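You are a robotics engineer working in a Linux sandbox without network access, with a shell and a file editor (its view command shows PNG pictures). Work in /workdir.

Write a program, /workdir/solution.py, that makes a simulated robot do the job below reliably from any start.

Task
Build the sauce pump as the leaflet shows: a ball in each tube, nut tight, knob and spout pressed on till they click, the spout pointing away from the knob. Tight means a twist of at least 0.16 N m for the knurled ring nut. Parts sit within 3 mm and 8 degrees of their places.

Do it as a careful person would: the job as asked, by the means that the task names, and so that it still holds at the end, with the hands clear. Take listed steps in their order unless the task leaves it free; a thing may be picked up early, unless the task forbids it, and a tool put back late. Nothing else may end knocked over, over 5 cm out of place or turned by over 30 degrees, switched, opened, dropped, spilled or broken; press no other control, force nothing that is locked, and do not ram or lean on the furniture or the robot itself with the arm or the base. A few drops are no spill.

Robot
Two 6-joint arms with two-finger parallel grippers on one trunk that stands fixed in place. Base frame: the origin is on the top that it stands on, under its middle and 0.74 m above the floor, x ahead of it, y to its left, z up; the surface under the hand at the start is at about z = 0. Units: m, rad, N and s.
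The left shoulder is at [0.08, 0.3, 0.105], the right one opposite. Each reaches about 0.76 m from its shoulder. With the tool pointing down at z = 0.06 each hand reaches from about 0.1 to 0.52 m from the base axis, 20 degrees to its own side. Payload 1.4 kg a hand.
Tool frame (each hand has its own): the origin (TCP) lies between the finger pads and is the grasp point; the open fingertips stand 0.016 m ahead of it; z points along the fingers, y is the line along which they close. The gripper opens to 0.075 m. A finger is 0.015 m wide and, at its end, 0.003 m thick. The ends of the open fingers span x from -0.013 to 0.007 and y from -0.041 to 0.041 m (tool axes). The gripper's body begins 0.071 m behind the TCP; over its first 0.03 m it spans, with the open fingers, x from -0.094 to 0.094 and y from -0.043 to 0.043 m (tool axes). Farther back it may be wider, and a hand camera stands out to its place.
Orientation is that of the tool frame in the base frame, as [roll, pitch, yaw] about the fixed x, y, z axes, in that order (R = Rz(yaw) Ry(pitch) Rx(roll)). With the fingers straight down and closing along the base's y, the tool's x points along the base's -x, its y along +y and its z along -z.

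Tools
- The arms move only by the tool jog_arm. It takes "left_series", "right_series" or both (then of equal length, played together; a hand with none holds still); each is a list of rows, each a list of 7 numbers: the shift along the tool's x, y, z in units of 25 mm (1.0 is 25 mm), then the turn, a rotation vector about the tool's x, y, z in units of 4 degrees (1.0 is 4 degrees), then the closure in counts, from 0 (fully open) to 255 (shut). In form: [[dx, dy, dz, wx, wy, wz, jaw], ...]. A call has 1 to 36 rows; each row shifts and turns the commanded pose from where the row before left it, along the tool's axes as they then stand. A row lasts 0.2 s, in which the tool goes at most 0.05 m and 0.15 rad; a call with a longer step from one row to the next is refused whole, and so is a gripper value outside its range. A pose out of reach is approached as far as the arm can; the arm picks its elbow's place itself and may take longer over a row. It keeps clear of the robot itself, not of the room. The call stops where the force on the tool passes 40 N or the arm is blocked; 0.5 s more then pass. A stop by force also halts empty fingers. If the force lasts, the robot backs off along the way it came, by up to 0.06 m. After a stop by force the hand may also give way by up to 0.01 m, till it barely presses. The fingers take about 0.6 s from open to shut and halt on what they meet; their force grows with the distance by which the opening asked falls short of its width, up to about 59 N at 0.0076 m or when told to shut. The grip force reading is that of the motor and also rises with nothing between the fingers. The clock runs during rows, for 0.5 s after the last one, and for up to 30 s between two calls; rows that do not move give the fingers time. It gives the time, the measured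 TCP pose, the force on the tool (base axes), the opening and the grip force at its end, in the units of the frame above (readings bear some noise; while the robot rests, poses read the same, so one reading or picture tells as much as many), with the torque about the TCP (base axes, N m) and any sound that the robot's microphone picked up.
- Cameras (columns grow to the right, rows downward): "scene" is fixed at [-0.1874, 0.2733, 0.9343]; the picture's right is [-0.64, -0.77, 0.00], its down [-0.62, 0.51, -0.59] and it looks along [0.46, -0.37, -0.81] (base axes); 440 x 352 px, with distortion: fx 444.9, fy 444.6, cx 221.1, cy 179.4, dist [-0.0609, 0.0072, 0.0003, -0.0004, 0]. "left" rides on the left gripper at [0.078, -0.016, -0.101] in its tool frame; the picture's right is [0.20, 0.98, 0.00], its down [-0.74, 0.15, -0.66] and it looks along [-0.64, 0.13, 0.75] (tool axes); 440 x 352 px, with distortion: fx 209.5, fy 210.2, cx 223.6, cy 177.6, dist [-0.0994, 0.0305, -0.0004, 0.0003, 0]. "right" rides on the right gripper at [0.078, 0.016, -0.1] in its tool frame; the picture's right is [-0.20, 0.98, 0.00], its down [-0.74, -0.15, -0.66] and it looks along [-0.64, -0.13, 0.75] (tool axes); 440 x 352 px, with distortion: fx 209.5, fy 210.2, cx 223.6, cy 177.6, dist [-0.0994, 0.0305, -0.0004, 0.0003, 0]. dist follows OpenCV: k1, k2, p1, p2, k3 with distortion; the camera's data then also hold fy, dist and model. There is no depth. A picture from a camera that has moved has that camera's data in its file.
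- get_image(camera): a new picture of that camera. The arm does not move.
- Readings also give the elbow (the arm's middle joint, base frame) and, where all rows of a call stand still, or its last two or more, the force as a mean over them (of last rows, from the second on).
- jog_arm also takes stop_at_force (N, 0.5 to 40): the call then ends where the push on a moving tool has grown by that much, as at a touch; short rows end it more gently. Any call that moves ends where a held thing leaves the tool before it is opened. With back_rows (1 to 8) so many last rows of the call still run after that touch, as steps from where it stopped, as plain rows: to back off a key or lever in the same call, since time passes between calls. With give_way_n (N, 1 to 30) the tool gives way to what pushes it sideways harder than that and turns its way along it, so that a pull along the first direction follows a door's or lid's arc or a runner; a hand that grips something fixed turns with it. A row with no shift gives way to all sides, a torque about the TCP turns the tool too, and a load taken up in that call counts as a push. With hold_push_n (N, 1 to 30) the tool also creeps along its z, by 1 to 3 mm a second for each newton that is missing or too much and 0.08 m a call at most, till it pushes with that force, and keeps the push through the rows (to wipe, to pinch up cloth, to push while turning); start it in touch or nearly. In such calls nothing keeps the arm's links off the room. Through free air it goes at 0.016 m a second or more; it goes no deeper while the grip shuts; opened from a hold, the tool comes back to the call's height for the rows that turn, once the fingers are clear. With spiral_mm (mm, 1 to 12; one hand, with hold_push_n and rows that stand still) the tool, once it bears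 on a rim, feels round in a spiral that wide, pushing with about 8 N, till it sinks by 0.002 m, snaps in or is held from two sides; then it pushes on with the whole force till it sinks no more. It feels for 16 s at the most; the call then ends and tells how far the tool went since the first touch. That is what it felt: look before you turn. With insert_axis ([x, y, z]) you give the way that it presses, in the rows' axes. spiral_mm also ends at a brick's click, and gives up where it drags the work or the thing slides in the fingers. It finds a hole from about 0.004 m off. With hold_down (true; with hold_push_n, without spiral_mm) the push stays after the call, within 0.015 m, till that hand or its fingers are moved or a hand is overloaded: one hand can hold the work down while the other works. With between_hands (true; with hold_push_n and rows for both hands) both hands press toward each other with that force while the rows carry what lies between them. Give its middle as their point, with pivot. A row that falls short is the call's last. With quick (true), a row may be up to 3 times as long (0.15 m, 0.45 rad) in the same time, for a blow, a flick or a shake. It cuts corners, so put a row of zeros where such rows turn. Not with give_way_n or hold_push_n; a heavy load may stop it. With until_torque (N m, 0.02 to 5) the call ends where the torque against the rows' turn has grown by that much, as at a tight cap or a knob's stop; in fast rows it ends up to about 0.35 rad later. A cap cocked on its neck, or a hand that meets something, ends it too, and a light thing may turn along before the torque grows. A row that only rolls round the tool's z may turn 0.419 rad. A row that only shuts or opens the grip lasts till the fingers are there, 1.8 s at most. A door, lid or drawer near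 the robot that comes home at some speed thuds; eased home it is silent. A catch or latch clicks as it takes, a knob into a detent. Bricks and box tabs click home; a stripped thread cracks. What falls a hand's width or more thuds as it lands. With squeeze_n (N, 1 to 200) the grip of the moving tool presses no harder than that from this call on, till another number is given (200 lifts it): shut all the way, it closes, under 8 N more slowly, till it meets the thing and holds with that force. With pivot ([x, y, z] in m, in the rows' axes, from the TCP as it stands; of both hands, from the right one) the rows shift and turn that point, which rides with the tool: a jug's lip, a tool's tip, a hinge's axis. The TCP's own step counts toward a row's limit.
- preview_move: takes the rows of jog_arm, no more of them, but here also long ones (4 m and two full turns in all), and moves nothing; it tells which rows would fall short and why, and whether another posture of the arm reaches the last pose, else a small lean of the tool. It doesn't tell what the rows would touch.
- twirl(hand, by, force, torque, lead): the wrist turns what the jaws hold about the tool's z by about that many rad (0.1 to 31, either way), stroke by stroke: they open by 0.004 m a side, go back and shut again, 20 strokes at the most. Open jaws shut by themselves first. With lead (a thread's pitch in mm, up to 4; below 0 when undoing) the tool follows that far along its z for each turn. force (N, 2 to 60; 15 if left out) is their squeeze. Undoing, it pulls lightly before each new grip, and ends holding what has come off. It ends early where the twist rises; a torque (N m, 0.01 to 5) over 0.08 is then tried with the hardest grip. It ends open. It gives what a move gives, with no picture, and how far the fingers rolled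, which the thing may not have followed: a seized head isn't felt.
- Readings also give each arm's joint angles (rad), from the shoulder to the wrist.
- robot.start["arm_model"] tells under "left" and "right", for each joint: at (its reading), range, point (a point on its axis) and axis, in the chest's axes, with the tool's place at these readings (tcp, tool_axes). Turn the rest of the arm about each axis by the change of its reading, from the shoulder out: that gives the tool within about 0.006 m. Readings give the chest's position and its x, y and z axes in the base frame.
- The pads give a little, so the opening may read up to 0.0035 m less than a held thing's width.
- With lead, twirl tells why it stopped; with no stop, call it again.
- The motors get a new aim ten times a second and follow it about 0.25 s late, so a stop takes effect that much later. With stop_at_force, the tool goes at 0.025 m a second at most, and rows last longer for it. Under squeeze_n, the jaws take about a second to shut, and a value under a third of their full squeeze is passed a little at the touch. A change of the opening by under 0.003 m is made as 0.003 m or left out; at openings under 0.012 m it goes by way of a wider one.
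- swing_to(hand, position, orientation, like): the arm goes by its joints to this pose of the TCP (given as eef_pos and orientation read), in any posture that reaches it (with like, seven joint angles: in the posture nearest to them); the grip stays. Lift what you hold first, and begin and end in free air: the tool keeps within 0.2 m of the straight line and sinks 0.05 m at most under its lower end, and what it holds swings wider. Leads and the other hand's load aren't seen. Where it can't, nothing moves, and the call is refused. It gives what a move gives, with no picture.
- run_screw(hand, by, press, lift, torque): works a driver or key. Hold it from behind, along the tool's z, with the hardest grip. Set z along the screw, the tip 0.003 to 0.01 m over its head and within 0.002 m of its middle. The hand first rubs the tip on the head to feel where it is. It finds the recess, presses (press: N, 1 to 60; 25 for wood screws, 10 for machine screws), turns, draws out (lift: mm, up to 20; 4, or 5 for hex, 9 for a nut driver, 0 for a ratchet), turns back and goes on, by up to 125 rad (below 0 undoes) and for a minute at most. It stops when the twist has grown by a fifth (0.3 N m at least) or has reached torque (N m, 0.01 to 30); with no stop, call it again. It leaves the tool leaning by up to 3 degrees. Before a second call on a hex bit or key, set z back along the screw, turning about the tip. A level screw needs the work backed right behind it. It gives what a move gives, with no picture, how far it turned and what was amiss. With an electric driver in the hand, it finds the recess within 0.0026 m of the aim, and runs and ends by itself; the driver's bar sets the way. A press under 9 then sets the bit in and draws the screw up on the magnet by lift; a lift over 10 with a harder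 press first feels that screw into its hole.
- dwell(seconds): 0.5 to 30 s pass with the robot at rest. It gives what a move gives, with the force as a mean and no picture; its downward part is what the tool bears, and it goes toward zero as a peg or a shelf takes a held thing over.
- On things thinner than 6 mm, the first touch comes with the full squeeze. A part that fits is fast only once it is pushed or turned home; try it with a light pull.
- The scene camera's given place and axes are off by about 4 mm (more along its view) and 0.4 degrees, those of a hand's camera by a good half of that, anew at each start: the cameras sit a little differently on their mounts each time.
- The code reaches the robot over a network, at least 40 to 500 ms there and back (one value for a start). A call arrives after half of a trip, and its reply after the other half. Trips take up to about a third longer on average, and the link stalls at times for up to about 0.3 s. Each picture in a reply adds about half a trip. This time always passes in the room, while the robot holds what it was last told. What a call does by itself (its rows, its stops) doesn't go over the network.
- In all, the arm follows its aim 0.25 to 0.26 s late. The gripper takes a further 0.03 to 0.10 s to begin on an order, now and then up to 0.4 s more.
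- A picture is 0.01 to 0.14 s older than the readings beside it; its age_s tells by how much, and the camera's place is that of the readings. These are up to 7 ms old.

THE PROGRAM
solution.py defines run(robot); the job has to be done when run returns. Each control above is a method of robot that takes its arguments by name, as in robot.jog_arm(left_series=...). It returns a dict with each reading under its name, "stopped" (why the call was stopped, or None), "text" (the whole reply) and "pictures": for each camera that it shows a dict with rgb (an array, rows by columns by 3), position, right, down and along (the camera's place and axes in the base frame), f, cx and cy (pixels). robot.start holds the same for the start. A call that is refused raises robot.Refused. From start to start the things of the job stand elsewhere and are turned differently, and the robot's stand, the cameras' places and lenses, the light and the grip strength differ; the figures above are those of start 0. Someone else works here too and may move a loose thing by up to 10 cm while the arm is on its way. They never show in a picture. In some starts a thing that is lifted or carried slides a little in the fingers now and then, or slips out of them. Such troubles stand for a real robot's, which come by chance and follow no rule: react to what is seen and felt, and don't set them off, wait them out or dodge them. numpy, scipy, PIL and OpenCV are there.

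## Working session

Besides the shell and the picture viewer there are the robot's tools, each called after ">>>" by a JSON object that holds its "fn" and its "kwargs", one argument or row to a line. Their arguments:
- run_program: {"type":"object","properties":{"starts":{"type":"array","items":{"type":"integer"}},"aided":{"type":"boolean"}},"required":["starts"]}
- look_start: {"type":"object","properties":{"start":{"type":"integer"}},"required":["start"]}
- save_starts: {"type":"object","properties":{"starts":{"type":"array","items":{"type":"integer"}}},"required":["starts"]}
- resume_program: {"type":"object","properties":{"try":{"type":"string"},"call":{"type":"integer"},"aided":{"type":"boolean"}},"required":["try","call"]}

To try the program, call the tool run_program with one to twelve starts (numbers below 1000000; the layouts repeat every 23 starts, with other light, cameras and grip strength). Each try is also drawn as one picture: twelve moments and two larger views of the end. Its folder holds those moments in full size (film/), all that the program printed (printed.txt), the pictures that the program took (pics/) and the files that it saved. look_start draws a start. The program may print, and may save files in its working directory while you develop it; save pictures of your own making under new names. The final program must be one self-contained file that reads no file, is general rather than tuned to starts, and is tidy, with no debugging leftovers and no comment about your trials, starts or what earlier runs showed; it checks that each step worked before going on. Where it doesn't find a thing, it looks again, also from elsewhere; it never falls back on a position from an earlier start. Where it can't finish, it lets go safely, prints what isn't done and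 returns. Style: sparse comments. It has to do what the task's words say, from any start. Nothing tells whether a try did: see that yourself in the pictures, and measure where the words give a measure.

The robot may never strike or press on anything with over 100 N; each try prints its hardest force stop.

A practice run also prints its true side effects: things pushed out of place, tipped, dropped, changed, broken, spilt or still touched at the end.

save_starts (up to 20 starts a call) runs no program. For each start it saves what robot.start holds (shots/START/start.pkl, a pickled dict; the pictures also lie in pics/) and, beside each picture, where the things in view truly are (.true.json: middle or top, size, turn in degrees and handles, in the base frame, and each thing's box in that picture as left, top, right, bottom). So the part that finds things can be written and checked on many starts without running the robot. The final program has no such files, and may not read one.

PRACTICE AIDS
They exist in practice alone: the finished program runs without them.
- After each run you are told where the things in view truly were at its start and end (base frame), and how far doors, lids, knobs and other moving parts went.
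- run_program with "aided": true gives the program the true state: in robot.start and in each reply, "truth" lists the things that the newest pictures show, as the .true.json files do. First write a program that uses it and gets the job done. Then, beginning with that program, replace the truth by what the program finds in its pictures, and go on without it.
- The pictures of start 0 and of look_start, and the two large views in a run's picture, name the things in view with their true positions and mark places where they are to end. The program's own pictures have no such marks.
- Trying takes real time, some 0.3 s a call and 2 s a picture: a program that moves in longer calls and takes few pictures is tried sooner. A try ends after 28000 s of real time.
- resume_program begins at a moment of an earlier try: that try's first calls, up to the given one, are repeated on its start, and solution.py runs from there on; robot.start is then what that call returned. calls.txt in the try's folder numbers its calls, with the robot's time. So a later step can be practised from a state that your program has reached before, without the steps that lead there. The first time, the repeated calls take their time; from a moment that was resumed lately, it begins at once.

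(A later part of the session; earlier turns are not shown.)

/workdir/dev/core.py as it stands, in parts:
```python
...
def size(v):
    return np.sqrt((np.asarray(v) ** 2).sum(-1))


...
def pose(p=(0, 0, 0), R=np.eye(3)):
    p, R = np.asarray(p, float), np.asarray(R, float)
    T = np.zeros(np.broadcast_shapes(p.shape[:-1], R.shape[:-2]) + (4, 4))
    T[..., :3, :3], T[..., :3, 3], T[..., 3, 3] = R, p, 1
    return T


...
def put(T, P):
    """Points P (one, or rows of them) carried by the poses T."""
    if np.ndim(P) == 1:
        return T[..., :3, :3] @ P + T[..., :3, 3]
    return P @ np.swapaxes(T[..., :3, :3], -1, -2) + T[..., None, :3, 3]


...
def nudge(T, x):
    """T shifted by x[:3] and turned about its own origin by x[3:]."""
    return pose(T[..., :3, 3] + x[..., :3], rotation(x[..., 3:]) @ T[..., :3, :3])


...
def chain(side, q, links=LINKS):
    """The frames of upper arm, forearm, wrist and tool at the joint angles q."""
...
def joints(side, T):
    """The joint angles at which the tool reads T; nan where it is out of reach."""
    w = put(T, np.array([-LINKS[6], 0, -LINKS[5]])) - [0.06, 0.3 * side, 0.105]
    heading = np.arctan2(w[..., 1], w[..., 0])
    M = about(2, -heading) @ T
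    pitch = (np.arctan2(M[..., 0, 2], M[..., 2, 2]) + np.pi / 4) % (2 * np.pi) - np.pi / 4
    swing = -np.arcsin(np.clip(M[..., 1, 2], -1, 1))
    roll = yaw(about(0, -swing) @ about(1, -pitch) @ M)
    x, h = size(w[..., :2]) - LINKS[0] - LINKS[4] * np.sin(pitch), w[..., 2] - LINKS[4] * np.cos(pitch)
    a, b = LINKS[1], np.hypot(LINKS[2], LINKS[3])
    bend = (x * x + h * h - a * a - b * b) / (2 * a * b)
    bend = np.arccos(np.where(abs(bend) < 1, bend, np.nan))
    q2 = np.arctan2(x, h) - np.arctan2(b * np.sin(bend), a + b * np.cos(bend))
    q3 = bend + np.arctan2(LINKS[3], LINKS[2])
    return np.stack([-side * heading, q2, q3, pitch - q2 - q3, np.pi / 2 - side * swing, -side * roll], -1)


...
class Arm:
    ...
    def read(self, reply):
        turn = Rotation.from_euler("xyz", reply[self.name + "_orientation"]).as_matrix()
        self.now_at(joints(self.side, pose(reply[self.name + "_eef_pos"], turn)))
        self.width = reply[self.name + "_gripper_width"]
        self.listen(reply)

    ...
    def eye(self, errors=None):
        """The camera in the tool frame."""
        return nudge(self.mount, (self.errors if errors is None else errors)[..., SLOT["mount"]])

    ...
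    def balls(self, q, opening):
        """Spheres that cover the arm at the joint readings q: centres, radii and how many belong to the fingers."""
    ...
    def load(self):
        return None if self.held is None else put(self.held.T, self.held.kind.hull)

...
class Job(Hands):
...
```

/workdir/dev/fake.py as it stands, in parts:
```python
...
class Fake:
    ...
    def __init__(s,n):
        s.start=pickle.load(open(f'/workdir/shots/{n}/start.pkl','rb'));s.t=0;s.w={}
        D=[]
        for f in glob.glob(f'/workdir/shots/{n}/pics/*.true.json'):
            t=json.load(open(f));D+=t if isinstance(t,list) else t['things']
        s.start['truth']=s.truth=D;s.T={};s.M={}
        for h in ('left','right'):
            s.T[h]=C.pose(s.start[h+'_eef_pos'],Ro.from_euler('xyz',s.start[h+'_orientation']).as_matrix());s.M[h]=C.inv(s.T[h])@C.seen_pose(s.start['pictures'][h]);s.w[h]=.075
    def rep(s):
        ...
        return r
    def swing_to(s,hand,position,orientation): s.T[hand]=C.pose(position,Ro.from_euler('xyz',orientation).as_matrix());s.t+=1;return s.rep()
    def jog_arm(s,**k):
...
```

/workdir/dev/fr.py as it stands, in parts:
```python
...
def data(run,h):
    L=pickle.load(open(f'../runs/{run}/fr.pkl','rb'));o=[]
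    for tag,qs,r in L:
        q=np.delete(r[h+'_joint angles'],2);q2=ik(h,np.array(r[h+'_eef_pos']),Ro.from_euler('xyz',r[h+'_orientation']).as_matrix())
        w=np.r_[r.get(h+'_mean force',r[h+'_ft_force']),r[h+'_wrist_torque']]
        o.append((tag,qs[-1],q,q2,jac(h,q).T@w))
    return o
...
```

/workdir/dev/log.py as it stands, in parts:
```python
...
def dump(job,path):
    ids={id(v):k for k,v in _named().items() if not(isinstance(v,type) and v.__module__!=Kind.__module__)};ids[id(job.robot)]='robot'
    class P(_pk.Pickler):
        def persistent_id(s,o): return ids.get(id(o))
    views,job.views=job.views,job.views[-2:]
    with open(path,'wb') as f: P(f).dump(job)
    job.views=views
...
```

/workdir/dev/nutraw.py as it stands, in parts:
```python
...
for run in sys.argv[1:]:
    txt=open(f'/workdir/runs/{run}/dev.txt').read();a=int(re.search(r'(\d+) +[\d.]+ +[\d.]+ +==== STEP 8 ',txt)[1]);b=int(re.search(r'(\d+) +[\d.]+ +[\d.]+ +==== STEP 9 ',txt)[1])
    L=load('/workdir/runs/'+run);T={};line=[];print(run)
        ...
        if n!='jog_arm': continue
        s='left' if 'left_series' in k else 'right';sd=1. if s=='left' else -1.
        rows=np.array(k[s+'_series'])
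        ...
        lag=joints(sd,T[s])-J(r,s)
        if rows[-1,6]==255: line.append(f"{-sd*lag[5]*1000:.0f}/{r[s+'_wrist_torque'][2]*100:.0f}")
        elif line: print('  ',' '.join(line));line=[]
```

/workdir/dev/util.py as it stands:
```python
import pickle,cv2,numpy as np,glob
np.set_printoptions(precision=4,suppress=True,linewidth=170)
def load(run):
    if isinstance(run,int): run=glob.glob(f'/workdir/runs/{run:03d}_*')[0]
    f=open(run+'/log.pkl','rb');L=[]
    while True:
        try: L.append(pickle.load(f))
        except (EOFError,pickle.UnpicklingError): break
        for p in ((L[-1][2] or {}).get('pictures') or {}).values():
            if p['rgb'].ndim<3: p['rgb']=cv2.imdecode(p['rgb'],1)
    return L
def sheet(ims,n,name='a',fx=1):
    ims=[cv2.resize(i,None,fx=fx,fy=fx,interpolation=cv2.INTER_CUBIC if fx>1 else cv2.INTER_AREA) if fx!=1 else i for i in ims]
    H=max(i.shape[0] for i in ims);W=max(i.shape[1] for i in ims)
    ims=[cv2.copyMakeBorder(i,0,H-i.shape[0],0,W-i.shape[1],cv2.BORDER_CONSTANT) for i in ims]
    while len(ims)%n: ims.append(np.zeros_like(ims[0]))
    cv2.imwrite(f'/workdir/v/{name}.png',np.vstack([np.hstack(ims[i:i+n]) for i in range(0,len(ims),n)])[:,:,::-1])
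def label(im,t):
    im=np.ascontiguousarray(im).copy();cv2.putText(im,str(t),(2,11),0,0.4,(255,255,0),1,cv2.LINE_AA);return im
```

```bash
cd /workdir && cat > dev/lagscan.py <<'E'
from rp import *
from fake import Fake
import os,re
def J(r,side): return joints(1. if side=='left' else -1.,pose(r[side+'_eef_pos'],Rotation.from_euler('xyz',r[side+'_orientation']).as_matrix()))
rows_=[]
for p in sorted(glob.glob('/workdir/runs/0[23]*/log.pkl')):
    run=p.split('/')[-2]
    if run[:3]<'026' or run[:3] in('027','028','031','032'): continue
    f=open(p,'rb');T={};i=-1
    txt=open(f'/workdir/runs/{run}/dev.txt').read();steps=[(int(a),int(b)) for a,b in re.findall(r'(\d+) +[\d.]+ +[\d.]+ +==== STEP (\d+) ',txt)]
    while True:
        try: n,k,r=pickle.load(f);i+=1
        except Exception: break
        if n=='swing_to': T[k['hand']]=pose(k['position'],Rotation.from_euler('xyz',k['orientation']).as_matrix())
        if n!='jog_arm': continue
        s='left' if 'left_series' in k else 'right';sd=1. if s=='left' else -1.
        if s not in T: continue
        rows=np.array(k[s+'_series'])
        for row in rows: T[s]=T[s]@nudge(np.eye(4),row[:6]*np.repeat([.025,np.radians(4)],3))
        if r['stopped'] or 'out of reach' in r['text']: T[s]=chain(sd,J(r,s))[3]
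        q=J(r,s);st=max([b for a,b in steps if a<i],default=0)
        rows_.append((run,i,st,sd,q,joints(sd,T[s])-q,r[s+'_wrist_torque'],r[s+'_ft_force'],rows[-1,6]))
pickle.dump(rows_,open('/workdir/dev/lag.pkl','wb'));print(len(rows_))
E
dev/py lagscan.py && dev/py - <<'E'
from rp import *
from fake import Fake
R=pickle.load(open('/workdir/dev/lag.pkl','rb'));j=Job(Fake(0));A={a.side:a for a in j.arms}
seen={}
for run,i,st,sd,q,lag,tq,F,jaw in R:
    c,r,f=A[sd].balls(q,.04)
    fore=chain(sd,q)[1];P=put(fore,np.linspace(0,1,25)[:,None]*[0,0,.245]+[-.058,0,0])
    d=size(c[-19]-P).min();dp=(size(c[:-19,None]-P).min(1)-r[:-19]).min()
    if (st!=8 and abs(lag[3:]).max()>.05) or min(d-.02,dp)<.05: seen.setdefault((run,st),[]).append((i,q,lag,d,dp))
for k,v in seen.items():
    i,q,lag,d,dp=max(v,key=lambda x:abs(x[2][3:]).max());print(k,len(v),i,q.round(2),(lag*1000).round(),round(d,3),round(dp,3))
E
```

```text
17565
('026_start41', 0) 21 28 [-0.61 -0.12  1.74  1.13  1.46  0.81] [-4. -6. -4. 15. -5. -6.] 0.178 0.032
('026_start41', 1) 26 76 [ 0.55 -0.26  2.06  0.93  1.22 -0.63] [  1. -14.  -6. -28.  -9.   7.] 0.19 0.032
('026_start41', 2) 23 94 [-0.69  0.69  1.31  1.11  1.45 -1.27] [ -7.  11.   3.  -6. -14. -11.] 0.189 0.032
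('026_start41', 3) 20 139 [ 0.18 -0.4   1.98  1.51  1.3   1.81] [ -7.   2. -21.  22.  -3.  -9.] 0.17 0.031
('026_start41', 4) 17 143 [ 0.14  0.17  1.78  0.8   1.52 -0.08] [ -1.   3.  -3. -11.   3. -16.] 0.183 0.032
('026_start41', 5) 84 226 [ 0.74 -0.2   1.56  1.32  1.64  0.01] [-2.  3. 26. 24. -8. -7.] 0.16 0.031
('026_start41', 6) 30 286 [0.97 1.01 0.59 1.31 1.94 1.07] [  3. -29.  48. -40.   2.   4.] 0.198 0.032
('026_start41', 7) 22 323 [ 0.65 -0.11  1.49  1.38  1.52 -0.08] [  6. -26.  20. -19.   1.   2.] 0.154 0.031
('026_start41', 8) 135 489 [ 0.67 -0.03  1.75  1.23  1.45 -0.52] [ 10. -22.  60. -24.  15.  46.] 0.173 0.031
('026_start41', 9) 25 500 [0.06 0.15 2.11 0.48 1.63 0.15] [ -2. -16.  30. -26.  -1.  -1.] 0.184 0.032
('026_start41', 10) 24 528 [-0.07  0.63  1.23  0.88  1.64  0.19] [ -2. -15.  44. -37.   3.   1.] 0.184 0.032
('026_start41', 11) 20 570 [-0.05  0.49  1.64  0.61  1.56  0.  ] [ -6. -27.  45. -30.  -2.  -4.] 0.183 0.032
('026_start41', 12) 14 600 [ 0.66 -0.19  1.65  1.25  1.55  0.01] [16. 30. 92. 99. 17. 15.] 0.165 0.031
('026_start41', 13) 23 633 [-0.46 -0.17  2.37  1.51  0.63  0.92] [-34. -12.  17.  23.  22. -47.] 0.115 0.033
('026_start41', 14) 27 664 [ 0.63 -0.38  1.93  1.29  1.53 -0.07] [21.  8. 88. 94. 21. 22.] 0.161 0.031
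('026_start41', 15) 3 671 [ 0.55 -0.7   1.75  1.44  1.34 -0.45] [ 32. -25.  11.   6.  19.  22.] 0.156 0.031
('026_start42', 0) 23 26 [0.95 0.15 1.47 1.44 1.43 0.56] [  9. -10.  -3.  18.  -3.  14.] 0.159 0.031
('026_start42', 1) 52 66 [ 1.5  -0.24  1.77  1.41  2.05 -1.95] [  2. -19. -14. -32.  55.   3.] 0.156 0.032
('026_start42', 2) 18 132 [ 0.19  0.58  1.38  1.21  1.44 -1.69] [ -0. -12. -20.  12.  -0.  -3.] 0.19 0.031
('026_start42', 3) 17 168 [1.23 0.15 1.33 1.39 1.59 0.09] [-1. -5. -6. 10. -5.  1.] 0.155 0.031
('026_start42', 4) 19 196 [ 1.08 -0.01  1.51  1.39  1.55 -0.07] [-10.  -2. -23.  18.  -9. -15.] 0.153 0.031
('026_start42', 5) 27 228 [ 1.18  0.14  1.27  1.23  1.57 -0.  ] [  1. -21.  21. -17.  -0.   2.] 0.167 0.031
('026_start42', 6) 25 264 [ 1.02  0.02  1.7   1.    1.5  -0.16] [ -2. -17.  14. -22.  -6.   6.] 0.18 0.032
('026_start42', 7) 27 301 [1.18 0.18 1.4  1.18 1.57 0.  ] [  1. -17.  21. -27.  -3.   4.] 0.171 0.031
('026_start42', 8) 152 483 [ 1.11  0.06  1.66  1.25  1.44 -0.61] [-16.  -6.  23.   5.  12.  55.] 0.175 0.031
('026_start42', 9) 25 519 [ 1.08 -0.18  1.65  1.26  1.54 -0.04] [-16. -13. -26.  27.  -9.  -9.] 0.165 0.031
('026_start42', 10) 25 553 [ 1.08 -0.17  1.59  1.29  1.54 -0.04] [-18. -13. -32.  30. -16. -14.] 0.162 0.031
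('026_start42', 11) 27 589 [ 1.08 -0.07  1.34  1.46  1.55 -0.04] [-19.   4. -33.  34. -13. -16.] 0.145 0.031
('026_start42', 12) 16 605 [ 1.08 -0.09  1.58  1.27  1.53 -0.05] [-15.  58.  68. 146.   3. -10.] 0.164 0.031
('026_start42', 13) 46 624 [-0.58  0.78  1.03  1.1   1.45  0.33] [ -9.   6. -77.  49.  -7.  -8.] 0.175 0.032
('026_start42', 14) 26 702 [ 1.19 -0.02  1.63  1.24  1.57 -0.02] [-1. 51. 73. 50. -4. -0.] 0.167 0.031
('026_start42', 15) 3 709 [-0.38 -0.4   1.66  1.44  1.58  0.02] [-25.  23. -38.  12. -10. -22.] 0.149 0.031
('026_start43', 0) 22 37 [ 0.44 -0.63  2.02  1.45  1.76 -1.79] [ 9.  1.  4.  9. 14. 10.] 0.174 0.031
('026_start43', 1) 23 69 [ 0.92  0.05  1.74  0.88  1.56 -0.11] [  0. -15. -14. -29.   6.  -7.] 0.183 0.032
('026_start43', 2) 22 105 [0.64 0.15 1.4  1.48 1.32 1.69] [ -9.  14. -24.  16.  -5. -11.] 0.17 0.031
('026_start43', 3) 17 120 [-0.18  0.65  1.24  0.94  1.51 -0.34] [  0. -10. -28.  18.  -5.  -1.] 0.182 0.032
('026_start43', 4) 82 212 [ 0.93  0.18  1.38  1.26  1.57 -0.1 ] [ -6.  11.   2.   9. -10. -17.] 0.164 0.031
('026_start43', 5) 87 289 [ 0.92  0.13  1.23  1.31  1.55 -0.12] [ -6.  -5.  15. -18.  -4.  -1.] 0.16 0.031
('026_start43', 6) 32 382 [1.14 0.22 1.5  0.9  1.71 0.29] [ -5. -12.  -2. -19.   6.  -7.] 0.186 0.032
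('026_start43', 7) 32 426 [ 0.92  0.07  1.49  1.13  1.54 -0.12] [ -5. -18.  16. -26.  -8.  -4.] 0.174 0.032
('026_start43', 8) 150 602 [ 0.94  0.24  1.44  1.25  1.42 -0.87] [-11.   3.  43. -24.  14.  63.] 0.183 0.031
('026_start43', 9) 30 638 [ 0.91 -0.    1.48  1.1   1.55 -0.09] [ -6. -24.  40. -35.  -2.  -8.] 0.175 0.032
('026_start43', 10) 28 676 [ 0.92  0.02  1.49  1.11  1.56 -0.08] [ -8. -22.  43. -37.  -6.  -9.] 0.174 0.032
('026_start43', 11) 19 706 [ 0.92  0.09  1.35  1.21  1.55 -0.08] [ -1. -20.  33. -30.   3.  -7.] 0.168 0.031
('026_start43', 12) 14 723 [ 0.92  0.09  1.38  1.21  1.52 -0.17] [-5. 60. 93. 99. 10. -7.] 0.168 0.031
('026_start43', 13) 18 748 [ 0.3  -0.28  2.45 -0.07  0.48 -0.59] [ -1.  19.  17. -52. -15.   0.] 0.191 0.036
('026_start43', 14) 29 784 [0.98 0.61 0.83 1.27 1.59 0.11] [-3. 70. 59. 72.  4.  1.] 0.166 0.031
('026_start43', 15) 3 791 [-0.4  -0.37  1.6   1.47  1.59  0.  ] [ -4.  -6.  23. -29. -15.  -4.] 0.144 0.031
('026_start44', 0) 20 12 [ 0.6  -0.7   1.91  1.13  1.58  0.01] [  4.   1.   4.   2.  -5. -15.] 0.174 0.031
('026_start44', 1) 32 80 [0.84 0.01 1.73 1.   1.78 0.53] [  0. -17.  -5. -19.  10.  -1.] 0.189 0.032
('026_start44', 2) 18 94 [0.03 0.89 0.94 0.98 1.59 0.12] [  4.  -5.  15. -16.   6.   3.] 0.181 0.032
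('026_start44', 3) 21 125 [-0.64  0.5   1.61  0.85  1.56 -0.13] [ -2.  -0.  17. -21.  -8.  -3.] 0.183 0.032
('026_start44', 4) 20 169 [ 0.78 -0.05  1.56  1.18  1.56 -0.02] [  1.  -9. -14.  10.  -2.  -2.] 0.171 0.031
('026_start44', 5) 47 200 [0.78 0.09 1.25 1.36 1.58 0.02] [ 2.  7. 15. 18. -5. -3.] 0.157 0.031
('026_start44', 6) 43 244 [ 0.18  0.38  1.78  0.91  1.48 -0.82] [  3.  10.   4. -19. -10.  -0.] 0.186 0.032
('026_start44', 7) 37 318 [ 0.78  0.07  1.28  1.34  1.54 -0.02] [  9.  14.  15. -26.   2.  14.] 0.158 0.031
('026_start44', 8) 136 495 [ 0.8   0.17  1.53  1.21  1.44 -0.66] [  6.  22.  48. -13.  -2.  44.] 0.178 0.031
('026_start44', 9) 18 500 [-0.11 -0.41  2.39  0.74  1.71  0.42] [ 9. -7. 28. -1. 23. 15.] 0.187 0.032
('026_start44', 10) 28 539 [-0.57  0.09  2.23  0.38  1.55  1.61] [  7.  21.  30. -27.   2.  -6.] 0.184 0.033
('026_start44', 11) 23 592 [0.78 0.04 1.41 1.23 1.57 0.01] [ 11.   5.  34. -23.  -2.   9.] 0.167 0.031
('026_start44', 12) 15 609 [0.78 0.01 1.47 1.2  1.56 0.  ] [  9.  87.  99. 134.   4.   7.] 0.169 0.031
('026_start44', 13) 25 638 [ 1.1  -0.22  1.95  1.27  1.82 -1.85] [ 13.  17.  32. -28. -12.  10.] 0.17 0.032
('026_start44', 14) 25 675 [ 0.79 -0.2   1.79  1.19  1.56  0.02] [11. 64. 78. 94.  5. 12.] 0.17 0.031
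('026_start44', 15) 2 682 [-0.43 -0.38  1.61  1.45  1.54 -0.02] [ 30. -10.  26.   7.  39.  15.] 0.147 0.031
('026_start45', 0) 26 29 [-0.31 -0.38  1.86  1.34  1.05  1.85] [  1.  -7.  11.  -0. -16.   5.] 0.156 0.032
('026_start45', 1) 37 86 [ 0.57 -0.19  1.54  1.39  1.45 -0.3 ] [  7. -23.  -3. -19.   4.  11.] 0.155 0.031
('026_start45', 2) 32 130 [-0.59  0.44  1.74  0.96  1.43  1.2 ] [ 15.  27.  10. -35. -21.   8.] 0.177 0.032
('026_start45', 3) 30 170 [1.1  0.02 2.22 0.72 1.57 0.04] [  6.  20.  10. -35. -41.  14.] 0.183 0.032
('026_start45', 4) 17 189 [-0.12  0.06  1.86  0.79  1.53 -0.14] [ 1.  6. 12. -9. -4. 11.] 0.183 0.032
('026_start45', 5) 25 238 [ 0.59 -0.19  1.57  1.34  1.55 -0.02] [-1. -3. -6. 23.  1. -2.] 0.157 0.031
('026_start45', 6) 49 292 [0.99 0.54 1.57 0.54 1.55 0.01] [ 4. 21. -8. 20. -9.  3.] 0.183 0.032
('026_start45', 7) 34 325 [ 1.19  0.57  1.5   0.62  1.52 -0.1 ] [  8.  18.   4. -22. -13.   7.] 0.183 0.032
('026_start45', 8) 132 502 [ 0.66 -0.03  1.76  1.28  1.5  -0.61] [-12.  17.  -9.   6.  -0.  60.] 0.171 0.031
('026_start45', 9) 20 533 [ 0.62 -0.25  1.5   1.42  1.69  0.83] [  3.   3. -27.  27.  16.  18.] 0.181 0.031
('026_start45', 10) 31 541 [ 0.21  0.62  0.69  1.45  1.67 -0.6 ] [  1. -13. -22.  26.   8.  -7.] 0.152 0.031
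('026_start45', 11) 32 619 [ 0.62 -0.22  1.46  1.46  1.58  0.02] [ -0.   5. -29.  24.   2.   4.] 0.146 0.031
('026_start45', 12) 16 636 [ 0.6  -0.25  1.7   1.24  1.52 -0.08] [ -8.  44.  52. 130.   8.  -3.] 0.166 0.031
('026_start45', 13) 28 672 [ 1.27 -0.55  2.25  1.35  1.98 -1.68] [12. -9. -8. 38.  7. 16.] 0.16 0.032
('026_start45', 14) 31 709 [ 0.61 -0.48  2.    1.29  1.55 -0.01] [ -8.  33.  56. 124.  11.  -3.] 0.162 0.031
('026_start45', 15) 3 717 [-0.39 -0.38  1.64  1.43  1.58  0.  ] [ -9.   3. -21.  17.  -5.  -3.] 0.149 0.031
('026_start46', 0) 22 8 [-0.39 -0.38  1.62  1.45  1.59  0.02] [-10.   3.  -8.   8. -15. -19.] 0.148 0.031
('026_start46', 1) 20 66 [0.54 0.07 1.67 0.97 1.68 0.29] [ -3. -23.  -7. -34.  -8.   1.] 0.184 0.032
('026_start46', 2) 17 83 [-0.08  0.29  1.76  0.87  1.39 -0.75] [ -4. -10. -22.  19.  -0.  -5.] 0.188 0.032
('026_start46', 3) 16 119 [ 0.68  0.27  1.2   1.37  1.55 -0.07] [ -5.   2. -21.  19.  -6.  -6.] 0.155 0.031
('026_start46', 4) 40 139 [-0.57  0.2   2.03  0.65  1.35 -0.8 ] [ 12.  45.  22. -40. -30.   2.] 0.19 0.032
('026_start46', 5) 16 193 [0.51 0.04 1.47 1.1  1.57 0.05] [  1. -10.  11. -15.   3.  -3.] 0.176 0.032
('026_start46', 6) 23 228 [ 0.92  0.4   1.43  0.74  1.33 -0.32] [ -0. -14.   4. -32.  -0.  -1.] 0.185 0.032
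('026_start46', 7) 31 245 [0.52 0.15 1.22 1.34 1.58 0.03] [ -0. -18.   8. -15.   2.   2.] 0.159 0.031
('026_start46', 8) 134 413 [ 0.52  0.24  1.45  1.22  1.48 -0.42] [-13.  13.  19.   0.  24.  73.] 0.171 0.031
('026_start46', 9) 26 427 [ 0.12 -0.39  2.36  1.09  1.19 -1.42] [-19.   6.  -7.   3.  -6. -26.] 0.199 0.032
('026_start46', 10) 24 464 [ 1.47  0.07  2.09  0.92  1.95 -1.51] [-13.   5.  14.  -6.  10. -17.] 0.162 0.032
('026_start46', 11) 15 518 [0.54 0.12 1.13 1.45 1.62 0.14] [ -2.  18. -31.  21.   4.   1.] 0.151 0.031
('026_start46', 12) 13 531 [0.51 0.09 1.39 1.22 1.56 0.03] [ -9.  58.  44. 103.   7.  -8.] 0.168 0.031
('026_start46', 13) 20 558 [ 0.81 -0.47  2.61 -0.33  1.85  0.12] [-21.  -8.  -2.  26.   2. -10.] 0.187 0.034
('026_start46', 14) 17 579 [ 0.8   0.61  0.86  1.33  1.31 -0.54] [ -4. 112.  72.  93.  39.  -5.] 0.17 0.031
('026_start46', 15) 3 587 [-0.4  -0.38  1.62  1.43  1.58  0.  ] [ -5.  -6.   9.   8.  -4. -11.] 0.149 0.031
('026_start49', 0) 22 27 [0.88 0.47 1.07 1.17 1.28 1.77] [ -5.  13. -14.  -3. -13.   8.] 0.168 0.032
('026_start49', 1) 22 72 [0.62 0.02 1.78 0.95 1.68 0.21] [ -1. -20.  -5. -33. -12.   2.] 0.184 0.032
('026_start49', 2) 17 99 [ 0.8   0.1   1.46  1.52  1.7  -1.95] [  5.  11. -16.   7.   4.  12.] 0.177 0.031
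('026_start49', 3) 17 124 [ 0.77  0.2   1.29  1.39  1.55 -0.14] [ -7.   4. -28.  19.  -7.  -6.] 0.153 0.031
('026_start49', 4) 22 151 [ 0.6   0.03  1.59  1.12  1.56 -0.06] [-3.  1. -4. 20.  0. -4.] 0.174 0.032
('026_start49', 5) 20 175 [ 0.59  0.    1.35  1.26  1.56 -0.05] [ -9.  -7.  -4.   8.  -9. -10.] 0.164 0.031
('026_start49', 6) 19 198 [ 1.03  0.45  0.84  1.37  1.45 -0.08] [  0.   0.  -4. -23.   0.  -6.] 0.154 0.031
('026_start49', 7) 20 240 [ 0.59 -0.04  1.59  1.19  1.55 -0.06] [ -7.  -6. -24.  17.  -5.  -8.] 0.169 0.031
('026_start49', 8) 133 384 [ 0.61  0.18  1.53  1.23  1.48 -0.51] [-17.  12.  23.   1.   6.  57.] 0.173 0.031
('026_start49', 9) 22 425 [ 0.6  -0.08  1.58  1.2   1.57 -0.04] [-10. -11. -18.  17.  -7.  -5.] 0.169 0.031
('026_start49', 10) 19 447 [ 0.6   0.03  1.44  1.24  1.57 -0.04] [-11. -12.  13.  -9. -13.  -9.] 0.167 0.031
('026_start49', 11) 19 476 [ 0.6   0.03  1.41  1.24  1.58 -0.04] [ -9.   5.  13.   3. -17.  -6.] 0.166 0.031
('026_start49', 12) 11 491 [ 0.6   0.03  1.46  1.23  1.56 -0.07] [-9. 55. 55. 86. -9. -5.] 0.167 0.031
('026_start49', 13) 32 542 [ 0.98  0.15  1.43  1.47  1.72 -1.94] [  9.  12. -21.  15.   6.  13.] 0.176 0.031
('026_start49', 14) 24 570 [ 0.9   0.4   1.17  1.21  1.41 -0.23] [ 0. 83. 58. 94. 30. -7.] 0.169 0.031
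('026_start49', 15) 3 578 [-0.4  -0.38  1.63  1.44  1.57  0.  ] [-7. -4.  3. 11.  8. -8.] 0.148 0.031
('026_start53', 0) 21 31 [-0.82  0.19  1.68  1.46  0.76  1.53] [  9.  11.  10. -18.   3.  16.] 0.133 0.033
('026_start53', 1) 30 55 [ 1.05 -0.16  1.79  1.48  2.16 -1.88] [ -8.  -7.  -1. -16.  71.  -5.] 0.149 0.032
('026_start53', 2) 17 83 [ 0.16  0.42  1.52  1.21  1.45 -1.23] [ -4.  15.   7. -15.  -2.  -3.] 0.188 0.031
('026_start53', 3) 24 129 [0.61 0.24 1.36 1.35 1.61 0.1 ] [  2.   4.  15. -16.  -2.  -5.] 0.159 0.031
('026_start53', 4) 20 163 [ 0.59 -0.13  1.8   1.17  1.62  0.06] [  1.  -2.  15. -22.   2.   2.] 0.172 0.031
('026_start53', 5) 28 197 [ 0.6  -0.16  1.58  1.3   1.65  0.1 ] [-0.  3. -4. 28. -2. -7.] 0.164 0.031
('026_start53', 6) 39 259 [ 0.77 -0.24  2.05  0.89  1.59 -0.02] [ -6.   5.   3. -31.   4.  -9.] 0.183 0.032
('026_start53', 7) 30 296 [ 0.6  -0.11  1.63  1.31  1.62  0.06] [  3.   5.  -5. -16.   4.   1.] 0.162 0.031
('026_start53', 8) 151 469 [ 0.59 -0.06  1.81  1.16  1.54 -0.18] [-6. 18. 21.  4. 14. 60.] 0.172 0.031
('026_start53', 9) 46 499 [ 1.09 -0.21  2.33  1.09  1.57 -1.43] [-12.   2.  -4.  -1.  -4. -23.] 0.184 0.032
('026_start53', 10) 30 562 [ 0.57 -0.52  2.01  0.81  1.53 -0.07] [ -7.   1.  15. -23.  -8.  -5.] 0.183 0.032
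('026_start53', 11) 32 618 [ 0.6  -0.18  1.63  1.26  1.66  0.1 ] [-14.  16.  14.   3. -27. -15.] 0.167 0.031
('026_start53', 12) 15 640 [ 0.58 -0.1   1.61  1.32  1.54 -0.12] [-11.  72.  77.  82. -11. -11.] 0.159 0.031
('026_start53', 13) 41 697 [ 0.98  0.1   2.17 -0.39  1.67  0.02] [ -5.  10.   4. -31.  -6.   2.] 0.185 0.034
('026_start53', 14) 19 724 [ 0.6   0.23  1.19  1.49  1.54 -0.14] [ -8.  19. -25.  10.  -7. -16.] 0.141 0.031
('026_start53', 15) 3 728 [ 0.85  0.07  1.16  1.44  1.77 -1.52] [-10.  -2.   2.  -8. -13. -10.] 0.173 0.031
('026_start59', 0) 22 18 [-0.1  -0.39  1.92  1.44  1.87 -0.23] [-15.  -8.   8.   7.   6. -16.] 0.144 0.031
('026_start59', 1) 25 74 [1.04 0.21 1.55 0.84 1.74 0.26] [ -0. -25. -12. -47.  -2.   4.] 0.186 0.032
('026_start59', 2) 18 87 [-0.64 -0.09  2.32  0.71  1.57 -0.18] [  3.   1.   4. -10.  -3.   2.] 0.183 0.032
('026_start59', 3) 23 120 [-0.42  0.72  1.21  1.07  1.7   0.98] [  1.   7.  11. -16.  -1.   4.] 0.189 0.032
('026_start59', 4) 17 146 [-0.85 -0.1   2.32  1.34  1.39  0.32] [  2.  -6. -16.  17.  -2.   2.] 0.158 0.031
('026_start59', 5) 28 175 [0.96 0.44 1.24 0.97 1.63 0.07] [ -5.  11. -27.  17.  -0.  -4.] 0.182 0.032
('026_start59', 6) 53 248 [ 1.12 -0.04  1.42  1.26  1.7   0.21] [ 5. -8. -8.  4. 25. 12.] 0.17 0.031
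('026_start59', 7) 31 310 [0.91 0.03 1.52 1.12 1.6  0.02] [  5.  -9.   8. -20.   4.  13.] 0.175 0.032
('026_start59', 8) 162 498 [ 0.92  0.19  1.51  1.21  1.45 -0.72] [ 2. 15.  3. 17.  7. 52.] 0.18 0.031
('026_start59', 9) 28 539 [ 0.91 -0.06  1.54  1.16  1.62  0.04] [  9.   0. -40.  29.   5.  16.] 0.173 0.031
('026_start59', 10) 26 552 [-0.71 -0.17  2.3   0.98  1.51  1.67] [  2. -25. -13.  29.  -4.   2.] 0.181 0.032
('026_start59', 11) 22 605 [0.91 0.05 1.22 1.39 1.61 0.04] [  5.  12. -41.  33.   0.  12.] 0.154 0.031
('026_start59', 12) 15 621 [ 0.91  0.04  1.44  1.19  1.57 -0.05] [  4.  69.  50. 137.   2.   7.] 0.17 0.031
('026_start59', 13) 64 708 [ 0.46 -0.91  2.76  0.01  0.76 -0.29] [  5. -13. -19.  52.   1.   7.] 0.182 0.035
< truncated lines 144-372 >
....] 0.189 0.031
('034_start215', 0) 23 39 [-0.15 -0.36  1.89  1.32  1.17  0.91] [-10.  -3.   6.  -3. -16. -13.] 0.158 0.032
('034_start215', 1) 26 73 [0.54 0.07 1.65 0.98 1.67 0.26] [ -2. -22.  -3. -35. -12.   2.] 0.184 0.032
('034_start215', 2) 16 102 [ 0.52  0.33  1.07  1.51  1.56 -0.  ] [-1.  5. -5. 25. -4.  2.] 0.14 0.031
('034_start215', 3) 20 131 [0.5  0.26 1.25 1.51 1.42 1.81] [ -7.  13. -13.  19.  -4. -10.] 0.176 0.031
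('034_start215', 4) 26 135 [-0.09 -0.25  2.11  0.97  1.61  0.19] [ -4.  -8.  18. -14.  -1. -10.] 0.182 0.032
('034_start215', 5) 23 193 [ 0.52  0.19  1.09  1.42  1.55 -0.  ] [ -1. -12.  16. -15.  -3.  -3.] 0.15 0.031
('034_start215', 6) 48 245 [ 0.99  0.67  0.5   1.38  1.4  -0.28] [ -6. -30.  67. -58.  -3. -10.] 0.155 0.031
('034_start215', 7) 22 294 [ 0.52  0.07  1.48  1.13  1.55 -0.01] [ -0. -19.  17. -21.  -3.   1.] 0.173 0.031
('034_start215', 8) 142 447 [ 0.53  0.24  1.45  1.21  1.48 -0.44] [-11.  -2.  44. -14.  -3.  61.] 0.172 0.031
('034_start215', 9) 37 470 [-0.47 -0.06  2.08  0.86  1.23 -0.99] [ -8. -12. -11.  18. -10. -12.] 0.195 0.032
('034_start215', 10) 16 521 [-0.13  0.54  1.55  0.59  1.54 -0.05] [ -2.  -7.  20. -16.  -5.   0.] 0.183 0.032
('034_start215', 11) 22 541 [ 0.2   0.43  1.6   0.77  1.28 -0.77] [ -5. -11.  16. -18.  -9.  -2.] 0.191 0.032
('034_start215', 12) 13 579 [0.53 0.09 1.39 1.2  1.61 0.13] [-6. 43. 72. 97. -6. -4.] 0.171 0.031
('034_start215', 13) 34 600 [ 0.3  -0.53  2.66  0.48  2.07  0.71] [-10.  -8.  34.  28. -35.  -9.] 0.198 0.033
('034_start215', 14) 30 661 [ 0.87  0.62  0.81  1.33  1.41 -0.42] [-4. 76. 57. 84. 13. -3.] 0.164 0.031
('034_start215', 15) 3 668 [-0.36 -0.38  1.63  1.45  1.59  0.03] [-37.  -1.   2.   0. -21. -28.] 0.148 0.031
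('034_start216', 0) 68 113 [-0.54 -0.25  1.82  1.17  1.54  0.1 ] [ 5. 10.  8. -7. -3. 19.] 0.172 0.031
('034_start216', 1) 22 147 [ 0.73 -0.38  2.06  1.11  1.19 -0.75] [  4. -12.  -2. -48.  -9.  -3.] 0.191 0.032
('034_start216', 2) 18 166 [0.25 0.15 2.09 0.97 1.7  1.89] [  1.  14.  -2. -13.  -4.   3.] 0.19 0.032
('034_start216', 3) 21 184 [ 0.54  0.51  1.38  1.17  1.48 -0.69] [  3.  18.  -4. -13.   3.  -3.] 0.18 0.031
('034_start216', 4) 21 228 [-0.22  0.65  1.15  0.98  1.56 -0.07] [  6.  -1. -29.  20.   5.   4.] 0.18 0.032
('034_start216', 5) 27 268 [ 1.25  0.54  0.64  1.42  1.52 -0.09] [ -2. -16.  23. -19.   0.  -2.] 0.15 0.031
('034_start216', 6) 46 327 [ 1.   -0.47  1.78  1.45  2.15  0.9 ] [ -7.   9.  -3. -35.   1.  -8.] 0.198 0.032
('034_start216', 7) 25 360 [ 0.89 -0.27  1.61  1.44  1.62  0.12] [ -3.  22. -10. -17.  -7.  -9.] 0.151 0.031
('034_start216', 8) 141 539 [ 0.91 -0.17  1.88  1.29  1.43 -0.72] [-12.  18.  20. -11.   6.  56.] 0.176 0.031
('034_start216', 9) 32 562 [-0.66 -0.02  2.3   0.5   1.52 -0.19] [ 18.  32.   7. -31. -29.  18.] 0.183 0.032
('034_start216', 10) 20 612 [ 1.17 -0.51  1.72  1.37  1.72 -1.05] [-24.   2.  -7.  -6. -13. -29.] 0.169 0.031
('034_start216', 11) 22 636 [ 0.87 -0.27  1.63  1.39  1.53 -0.08] [-17.   4.  -2.  -0. -10. -23.] 0.152 0.031
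('034_start216', 12) 13 656 [ 0.88 -0.31  1.75  1.32  1.55 -0.04] [ -7.  44.  64.  92.  -6. -10.] 0.159 0.031
('034_start216', 13) 23 686 [ 0.48 -0.2   1.95  1.12  0.99 -1.06] [ -2.   3.  12. -17. -13. -10.] 0.201 0.032
('034_start216', 14) 26 722 [ 0.7  -0.03  1.65  1.31  1.78  0.72] [-7. 56. 52. 22. -0. -6.] 0.186 0.031
('034_start216', 15) 3 728 [-0.39 -0.38  1.62  1.45  1.58  0.  ] [-6. -3.  6. -7. -4. -2.] 0.147 0.031
('034_start217', 0) 23 28 [ 0.29  0.36  1.12  1.31  1.63 -0.3 ] [ -3. -14.  -8.   2.   4. -16.] 0.16 0.031
('034_start217', 1) 30 84 [0.54 0.14 1.67 0.95 1.75 0.55] [  2. -23.  -0. -38.  -6.   7.] 0.189 0.032
('034_start217', 2) 35 108 [-0.54  0.43  1.72  0.85  1.47 -0.68] [  6.  21.  12. -26. -34.  -5.] 0.186 0.032
('034_start217', 3) 35 159 [ 0.75  0.02  2.27  0.82  1.68 -1.36] [  9.  27.  27. -41. -73.  15.] 0.178 0.032
('034_start217', 4) 17 182 [ 1.2  -0.25  2.17  0.78  1.63  0.21] [  4.  -7.  17. -24.  10. -10.] 0.184 0.032
('034_start217', 5) 23 231 [0.52 0.02 1.52 1.03 1.58 0.04] [ -1.  -9.   9. -13.   1.  -1.] 0.179 0.032
('034_start217', 6) 36 273 [ 1.06  0.38  1.29  0.8   1.6  -0.06] [ -2. -13.   9. -30.   3.  -4.] 0.183 0.032
('034_start217', 7) 38 305 [ 0.8  -0.24  2.44  0.88  1.16 -1.53] [ 11.  27.  16. -41. -64.   3.] 0.201 0.032
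('034_start217', 8) 180 524 [ 0.53  0.29  1.4   1.22  1.5  -0.29] [-12.   5.  30. -10.   6.  56.] 0.169 0.031
('034_start217', 9) 23 547 [ 0.47 -0.37  2.53  0.98  1.97  1.66] [-14.   1.   6. -33. -18. -20.] 0.201 0.032
('034_start217', 10) 24 598 [ 0.87  0.14  1.45  1.38  2.08 -1.75] [ -4. -12.  20.  -3. -20.  -3.] 0.154 0.032
('034_start217', 11) 22 635 [0.53 0.2  0.98 1.51 1.58 0.06] [ -3.  12. -25.  14.  -2.   2.] 0.142 0.031
('034_start217', 12) 16 651 [0.52 0.13 1.37 1.21 1.55 0.02] [-12.  84.  79. 133.   4. -11.] 0.169 0.031
('034_start217', 13) 24 668 [ 1.03  0.07  1.77  1.08  2.05 -1.9 ] [ -7.  -5.   6. -17.   7. -10.] 0.156 0.032
('034_start217', 14) 24 714 [ 0.93  0.51  0.96  1.2   1.53 -0.2 ] [  2.  75.  62. 116.   7.   6.] 0.169 0.031
('034_start217', 15) 3 720 [0.81 0.26 0.99 1.32 1.72 1.61] [  2.  -4. -10.   8.   3.  -1.] 0.191 0.031
('034_start218', 0) 22 40 [ 0.54 -0.1   1.98  0.99  0.84  1.78] [  3.   9. -10. -14. -17.   7.] 0.142 0.033
('034_start218', 1) 28 82 [ 0.51 -0.06  1.84  0.95  1.47 -0.19] [  2. -22.   0. -30. -19.   7.] 0.181 0.032
('034_start218', 2) 18 110 [ 1.07 -0.01  1.58  1.5   1.81 -1.75] [ 7.  7. -8.  7.  6. 14.] 0.17 0.031
('034_start218', 3) 15 126 [0.52 0.07 1.56 1.23 1.57 0.07] [  2.  -9.  23. -19.  -1.  -2.] 0.167 0.031
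('034_start218', 4) 17 153 [ 0.74 -0.08  1.69  1.12  1.56  0.01] [ -1. -12.  17. -17.  -0.   4.] 0.174 0.032
('034_start218', 5) 24 167 [1.04 0.54 1.24 0.95 1.58 0.09] [  1. -12.  19. -12.   3.   3.] 0.182 0.032
('034_start218', 6) 35 240 [1.19 0.39 1.33 0.83 1.8  0.31] [  1. -12.  -3. -23.  10.  -1.] 0.188 0.032
('034_start218', 7) 30 282 [ 0.78 -0.02  1.53  1.28  1.77  0.55] [  2. -14.  14. -17.   6.   3.] 0.181 0.031
('034_start218', 8) 152 457 [ 0.75  0.09  1.63  1.22  1.47 -0.45] [-13.   3.  33. -14.  18.  61.] 0.172 0.031
('034_start218', 9) 33 503 [ 0.73 -0.06  1.51  1.27  1.57  0.04] [ -1. -10.  14. -10.  12.   8.] 0.165 0.031
('034_start218', 10) 6 520 [-0.16  0.64  0.71  1.46  1.58 -0.32] [ -7. -19.  33. -14.  -6.  -7.] 0.146 0.031
('034_start219', 0) 22 28 [0.85 0.28 1.21 1.38 1.16 1.24] [ -3.   7. -10.  11. -16.  -2.] 0.16 0.032
('034_start219', 1) 31 81 [ 0.3  -0.02  1.75  0.99  1.41 -0.43] [  2. -15. -14. -25. -14.   7.] 0.183 0.032
('034_start219', 2) 23 101 [-0.12 -0.09  2.26  0.97  1.47  1.23] [  3.  -5. -20.  16.   0.   2.] 0.179 0.032
('034_start219', 3) 21 129 [0.07 0.51 1.51 1.02 1.72 1.28] [  3.   3. -29.  18.   5.  -1.] 0.191 0.032
('034_start219', 4) 18 175 [0.34 0.08 1.41 1.33 1.62 0.1 ] [  2.   9. -33.  23.  -1.   4.] 0.161 0.031
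('034_start219', 5) 28 214 [ 0.35 -0.01  1.37  1.33  1.64  0.11] [  7.   5. -33.  23.   6.   8.] 0.161 0.031
('034_start219', 6) 49 259 [ 1.05  0.62  0.63  1.12  1.37 -0.14] [  2. -27.  37. -43.   3.  -4.] 0.174 0.032
('034_start219', 7) 27 321 [ 0.36 -0.1   1.63  1.15  1.64  0.11] [  5.  -2. -29.  23.   3.   5.] 0.175 0.031
('034_start219', 8) 144 484 [ 0.35  0.12  1.59  1.18  1.5  -0.47] [-6. 15. 21.  3. 10. 72.] 0.174 0.031
('034_start219', 9) 26 503 [ 0.33 -0.31  2.37  1.04  1.21 -1.53] [ -5. -11.  -2.  16.  -1. -12.] 0.199 0.032
('034_start219', 10) 70 571 [-0.32  0.76  1.06  1.13  1.49 -0.63] [ -18.   48. -188.  139.   -2.  -20.] 0.18 0.032
('034_start219', 11) 25 650 [0.34 0.07 1.28 1.34 1.63 0.12] [  2.   2.   7. -15.  -0.   2.] 0.16 0.031
('034_start219', 12) 12 676 [ 0.35 -0.01  1.49  1.2   1.62  0.1 ] [ -0.  61.  75. 115.   0.   4.] 0.171 0.031
('034_start219', 13) 50 745 [ 1.06  0.16  2.07 -0.44  1.75  0.1 ] [ 2.  8. -7. 36.  1. -4.] 0.186 0.034
('034_start219', 14) 26 779 [ 0.94  0.56  0.97  0.96  1.32 -0.26] [ -0.  90.  57. 176.  38.  -5.] 0.182 0.032
('034_start219', 15) 3 787 [-0.39 -0.38  1.63  1.44  1.56  0.  ] [-11. -10.   6.  12.   1.   2.] 0.148 0.031
('034_start220', 0) 23 4 [ 0.58 -0.7   1.92  1.12  1.55 -0.01] [26.  1. -3.  7. 17. 10.] 0.174 0.032
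('034_start220', 1) 25 65 [1.04 0.22 1.48 0.92 1.73 0.25] [ -2. -20. -14. -46.  -4.   1.] 0.186 0.032
('034_start220', 2) 21 82 [-0.65 -0.18  2.19  0.93  1.58 -0.06] [ -5.   8.   9. -14.   4.  -1.] 0.182 0.032
('034_start220', 3) 24 139 [ 0.92 -0.13  1.61  1.33  1.6   0.04] [  0.   6. -18.  13.   1.   6.] 0.16 0.031
('034_start220', 4) 15 161 [0.52 0.01 1.61 1.36 1.2  1.76] [ -8.  12. -28.  19.  -8. -13.] 0.164 0.032
('034_start220', 5) 31 178 [0.96 0.43 1.26 0.97 1.63 0.09] [ -1.   4. -17.  13.   6.   2.] 0.182 0.032
('034_start220', 6) 42 215 [ 0.1   0.21  1.91  0.98  1.5  -1.13] [  3. -13. -24.  22.   1.   6.] 0.186 0.032
('034_start220', 7) 34 304 [ 0.91 -0.    1.7   0.97  1.61  0.03] [ -5. -11.   9. -18.   0.  -2.] 0.181 0.032
('034_start220', 8) 193 528 [ 0.92  0.18  1.53  1.19  1.46 -0.71] [ 9. 19. 12.  9. 18. 63.] 0.18 0.031
('034_start220', 9) 23 563 [ 0.93 -0.06  1.53  1.18  1.65  0.06] [ 20.  -6. -16.   9.  17.  25.] 0.172 0.031
('034_start220', 10) 23 579 [ 0.77 -0.18  1.54  1.12  1.56  0.06] [ 32.  -5. -17.  10.  24.  13.] 0.175 0.032
('034_start220', 11) 18 598 [ 0.05 -0.48  2.49  0.84  1.28 -0.94] [ 35. -26.  11.  -6.  11.  34.] 0.193 0.032
('034_start220', 12) 13 632 [ 0.9   0.03  1.45  1.18  1.56 -0.05] [ 22.  64.  42. 110.  23.  18.] 0.17 0.031
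('034_start220', 13) 109 768 [ 0.02 -0.72  2.31  0.53  0.81  0.05] [ 19.  -1.   9. -41.  -3.   4.] 0.17 0.033
('034_start220', 14) 21 816 [ 0.93 -0.09  1.69  1.27  1.6   0.09] [-6. 64. 70. 70. -2. -4.] 0.165 0.031
('034_start220', 15) 2 823 [-0.41 -0.37  1.63  1.45  1.56 -0.01] [ 1.  0. -4.  8.  2. 14.] 0.147 0.031
('034_start221', 0) 23 34 [ 0.37 -0.26  1.87  1.43  1.78 -1.43] [ -2.   5.   6.  -2.   7. -18.] 0.172 0.031
('034_start221', 1) 21 70 [ 0.49 -0.1   1.84  0.99  1.45 -0.26] [  0. -21.  -1. -31. -15.   4.] 0.181 0.032
('034_start221', 2) 28 91 [0.08 0.4  1.86 1.12 1.49 0.32] [  2.  15.  23. -36. -26.  -2.] 0.175 0.032
('034_start221', 3) 27 136 [-0.45  0.53  1.52  1.05  1.43 -1.25] [  3.  42.  16. -42. -17.  -5.] 0.189 0.032
('034_start221', 4) 26 174 [ 0.5  -0.18  1.76  1.02  1.54 -0.02] [  3. -19.  18. -17.  -1.   2.] 0.179 0.032
('034_start221', 5) 26 216 [ 0.51 -0.04  1.56  1.22  1.56 -0.01] [  4. -15.  16. -16.   6.  -1.] 0.168 0.031
('034_start221', 6) 50 265 [0.97 0.54 0.69 1.35 1.63 0.22] [  1. -16.  14. -31.  -2.   1.] 0.162 0.031
('034_start221', 7) 31 308 [ 0.51 -0.02  1.41  1.33  1.55 -0.02] [ -0.  -5.   3. -23.  -1.  -0.] 0.159 0.031
('034_start221', 8) 140 491 [ 0.52  0.07  1.65  1.23  1.43 -0.69] [ -6.  11.  28. -23.  10.  53.] 0.178 0.031
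('034_start221', 9) 23 505 [ 0.68 -0.34  2.52  0.95  1.17 -1.56] [  1.   9.  15. -33.  -6.  -4.] 0.201 0.032
('034_start221', 10) 31 544 [-0.56  0.56  1.52  1.18  1.97  1.94] [  5.  18.  16. -37. -15.   3.] 0.199 0.032
('034_start221', 11) 25 593 [ 0.5  -0.03  1.42  1.32  1.56  0.01] [  2. -14.  27. -28.   1.  -6.] 0.159 0.031
('034_start221', 12) 19 621 [ 0.5  -0.08  1.57  1.22  1.55 -0.01] [ 2. 54. 79. 89.  5. -3.] 0.168 0.031
('034_start221', 13) 24 638 [ 1.17 -0.69  2.62 -0.    2.44  0.32] [  2.  -8.  30. -59.  -1. -11.] 0.193 0.035
('034_start221', 14) 30 693 [1.1  0.51 0.99 1.22 1.65 0.3 ] [ -2. 107.  82. 142.   2.  -1.] 0.175 0.031
('034_start221', 15) 3 700 [-0.4  -0.37  1.61  1.46  1.58  0.  ] [ -1. -10.  17. -15.  -9.  -5.] 0.146 0.031
('034_start222', 0) 25 2 [-0.01 -0.7   1.91  1.14  1.56 -0.01] [ 13.  -5.  11. -16.  12.   7.] 0.173 0.031
('034_start222', 1) 20 75 [ 1.09 -0.19  1.97  0.99  1.74  0.6 ] [ -5. -10.  -7. -16.  -1.  -4.] 0.189 0.032
('034_start222', 2) 18 80 [0.32 0.16 1.85 0.97 1.58 0.24] [ -1.  10.  13. -12.  -8.  -1.] 0.182 0.032
('034_start222', 3) 39 129 [-0.42  0.94  0.7   1.27  1.71  0.67] [  6.  -7. -34.  19.  -7.   7.] 0.183 0.031
('034_start222', 4) 18 181 [ 1.05 -0.22  1.88  1.05  1.55  0.06] [ -4.   3.   3. -10.  -5.  -1.] 0.178 0.032
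('034_start222', 5) 28 203 [ 1.04 -0.08  1.38  1.43  1.53  0.05] [  6.  -1. -11.  15.  -8.  -3.] 0.15 0.031
('034_start222', 6) 60 303 [ 1.33 -0.28  2.    1.01  1.77  0.57] [ -5.  -1.   7. -21.   3.  -9.] 0.189 0.032
('034_start222', 7) 26 338 [1.18 0.21 1.39 1.12 1.46 0.03] [ -3.  -8.   9. -15.  -2.  -3.] 0.173 0.032
('034_start222', 8) 158 523 [ 1.11  0.03  1.69  1.31  1.49 -0.59] [-22.  20.   6. -18.  -1.  61.] 0.169 0.031
('034_start222', 9) 22 529 [-0.54 -0.47  2.42  0.82  1.72  0.47] [ -6.   3.  10. -23.   6.   6.] 0.187 0.032
('034_start222', 10) 22 572 [ 1.05 -0.13  1.48  1.37  1.55  0.09] [-15. -13.  25. -22.  -6. -19.] 0.156 0.031
('034_start222', 11) 26 606 [ 1.04 -0.13  1.5   1.35  1.55  0.09] [-17.  -9.  10.  -8. -11. -22.] 0.158 0.031
('034_start222', 12) 14 636 [ 1.04 -0.2   1.64  1.25  1.54  0.08] [-13.  51.  78. 103.   7. -21.] 0.166 0.031
('034_start222', 13) 23 660 [ 2.04 -0.63  2.5   1.18  2.48 -1.55] [-14. -33.  18. -20.  10. -30.] 0.125 0.033
('034_start222', 14) 26 700 [ 1.18 -0.37  1.9   1.31  1.67  0.47] [-21.  28.  77.  67.  -4. -26.] 0.174 0.031
('034_start222', 15) 3 707 [ 1.12 -0.69  1.75  1.4   1.56  0.94] [-50.  -8.  11.  -6. -37. -37.] 0.179 0.031
('034_start223', 0) 22 42 [ 0.61 -0.12  1.7   0.8   0.73  1.11] [ -7. -12.   9.  -7. -16. -10.] 0.133 0.033
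('034_start223', 1) 44 85 [ 0.9  -0.65  1.69  1.49  1.63  0.13] [ -9.  -4. -22. -62. -13.  -2.] 0.146 0.031
('034_start223', 2) 21 122 [-0.21  0.31  1.74  1.01  1.45 -1.22] [  2.  -7. -22.  12.  -3.   1.] 0.189 0.032
('034_start223', 3) 15 144 [ 0.42  0.38  1.67  0.91  1.57 -0.  ] [ -2.  -6. -25.  12.  -3.  -5.] 0.182 0.032
('034_start223', 4) 20 174 [ 0.88 -0.42  1.88  1.36  1.6   0.12] [ -8.   3.  -4.  -4.  -2. -12.] 0.158 0.031
('034_start223', 5) 36 224 [ 0.91 -0.56  1.79  1.34  1.65  0.15] [-10.   6.  -3.  25.  -7. -14.] 0.162 0.031
('034_start223', 6) 54 297 [ 1.37  0.3   1.35  0.95  1.43 -0.23] [ -1.  -6.  17. -25.  -1.   1.] 0.182 0.032
('034_start223', 7) 32 347 [ 0.9  -0.58  2.05  1.23  1.62  0.15] [ -1.   8.  -0. -17.  -2.  -0.] 0.17 0.031
('034_start223', 8) 134 505 [ 0.9  -0.41  2.04  1.29  1.42 -0.7 ] [ 5. 11. 19. -4. 15. 50.] 0.176 0.031
('034_start223', 9) 33 525 [-0.11  0.6   1.47  0.61  1.59 -0.01] [  7.  10.  15. -19.  -4.   7.] 0.183 0.032
('034_start223', 10) 109 621 [ 0.88 -0.    2.26  0.89  1.63  1.56] [ 10.  46.  30. -75.  -6.  13.] 0.187 0.032
('034_start223', 11) 15 712 [ 0.83 -0.44  1.69  1.46  1.5  -0.13] [ 25.  -3.  -1. -16.  13.  27.] 0.145 0.031
('034_start223', 12) 13 733 [ 0.86 -0.52  1.85  1.35  1.54 -0.05] [ 23.  24.  66. 115.  16.  20.] 0.156 0.031
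('034_start223', 13) 50 786 [ 1.33 -0.22  2.49 -0.56  1.75  0.04] [  1.   2.  15. -29.  -5.   4.] 0.186 0.034
('034_start223', 14) 27 819 [ 0.96 -0.39  1.46  1.4   1.5   1.01] [ 29.  -4.   4. -14.   3.  30.] 0.178 0.031
('034_start223', 15) 3 843 [ 0.95 -0.38  1.39  1.46  1.43  1.03] [ 19. -10.  15.  -9.   8.  15.] 0.173 0.031
```

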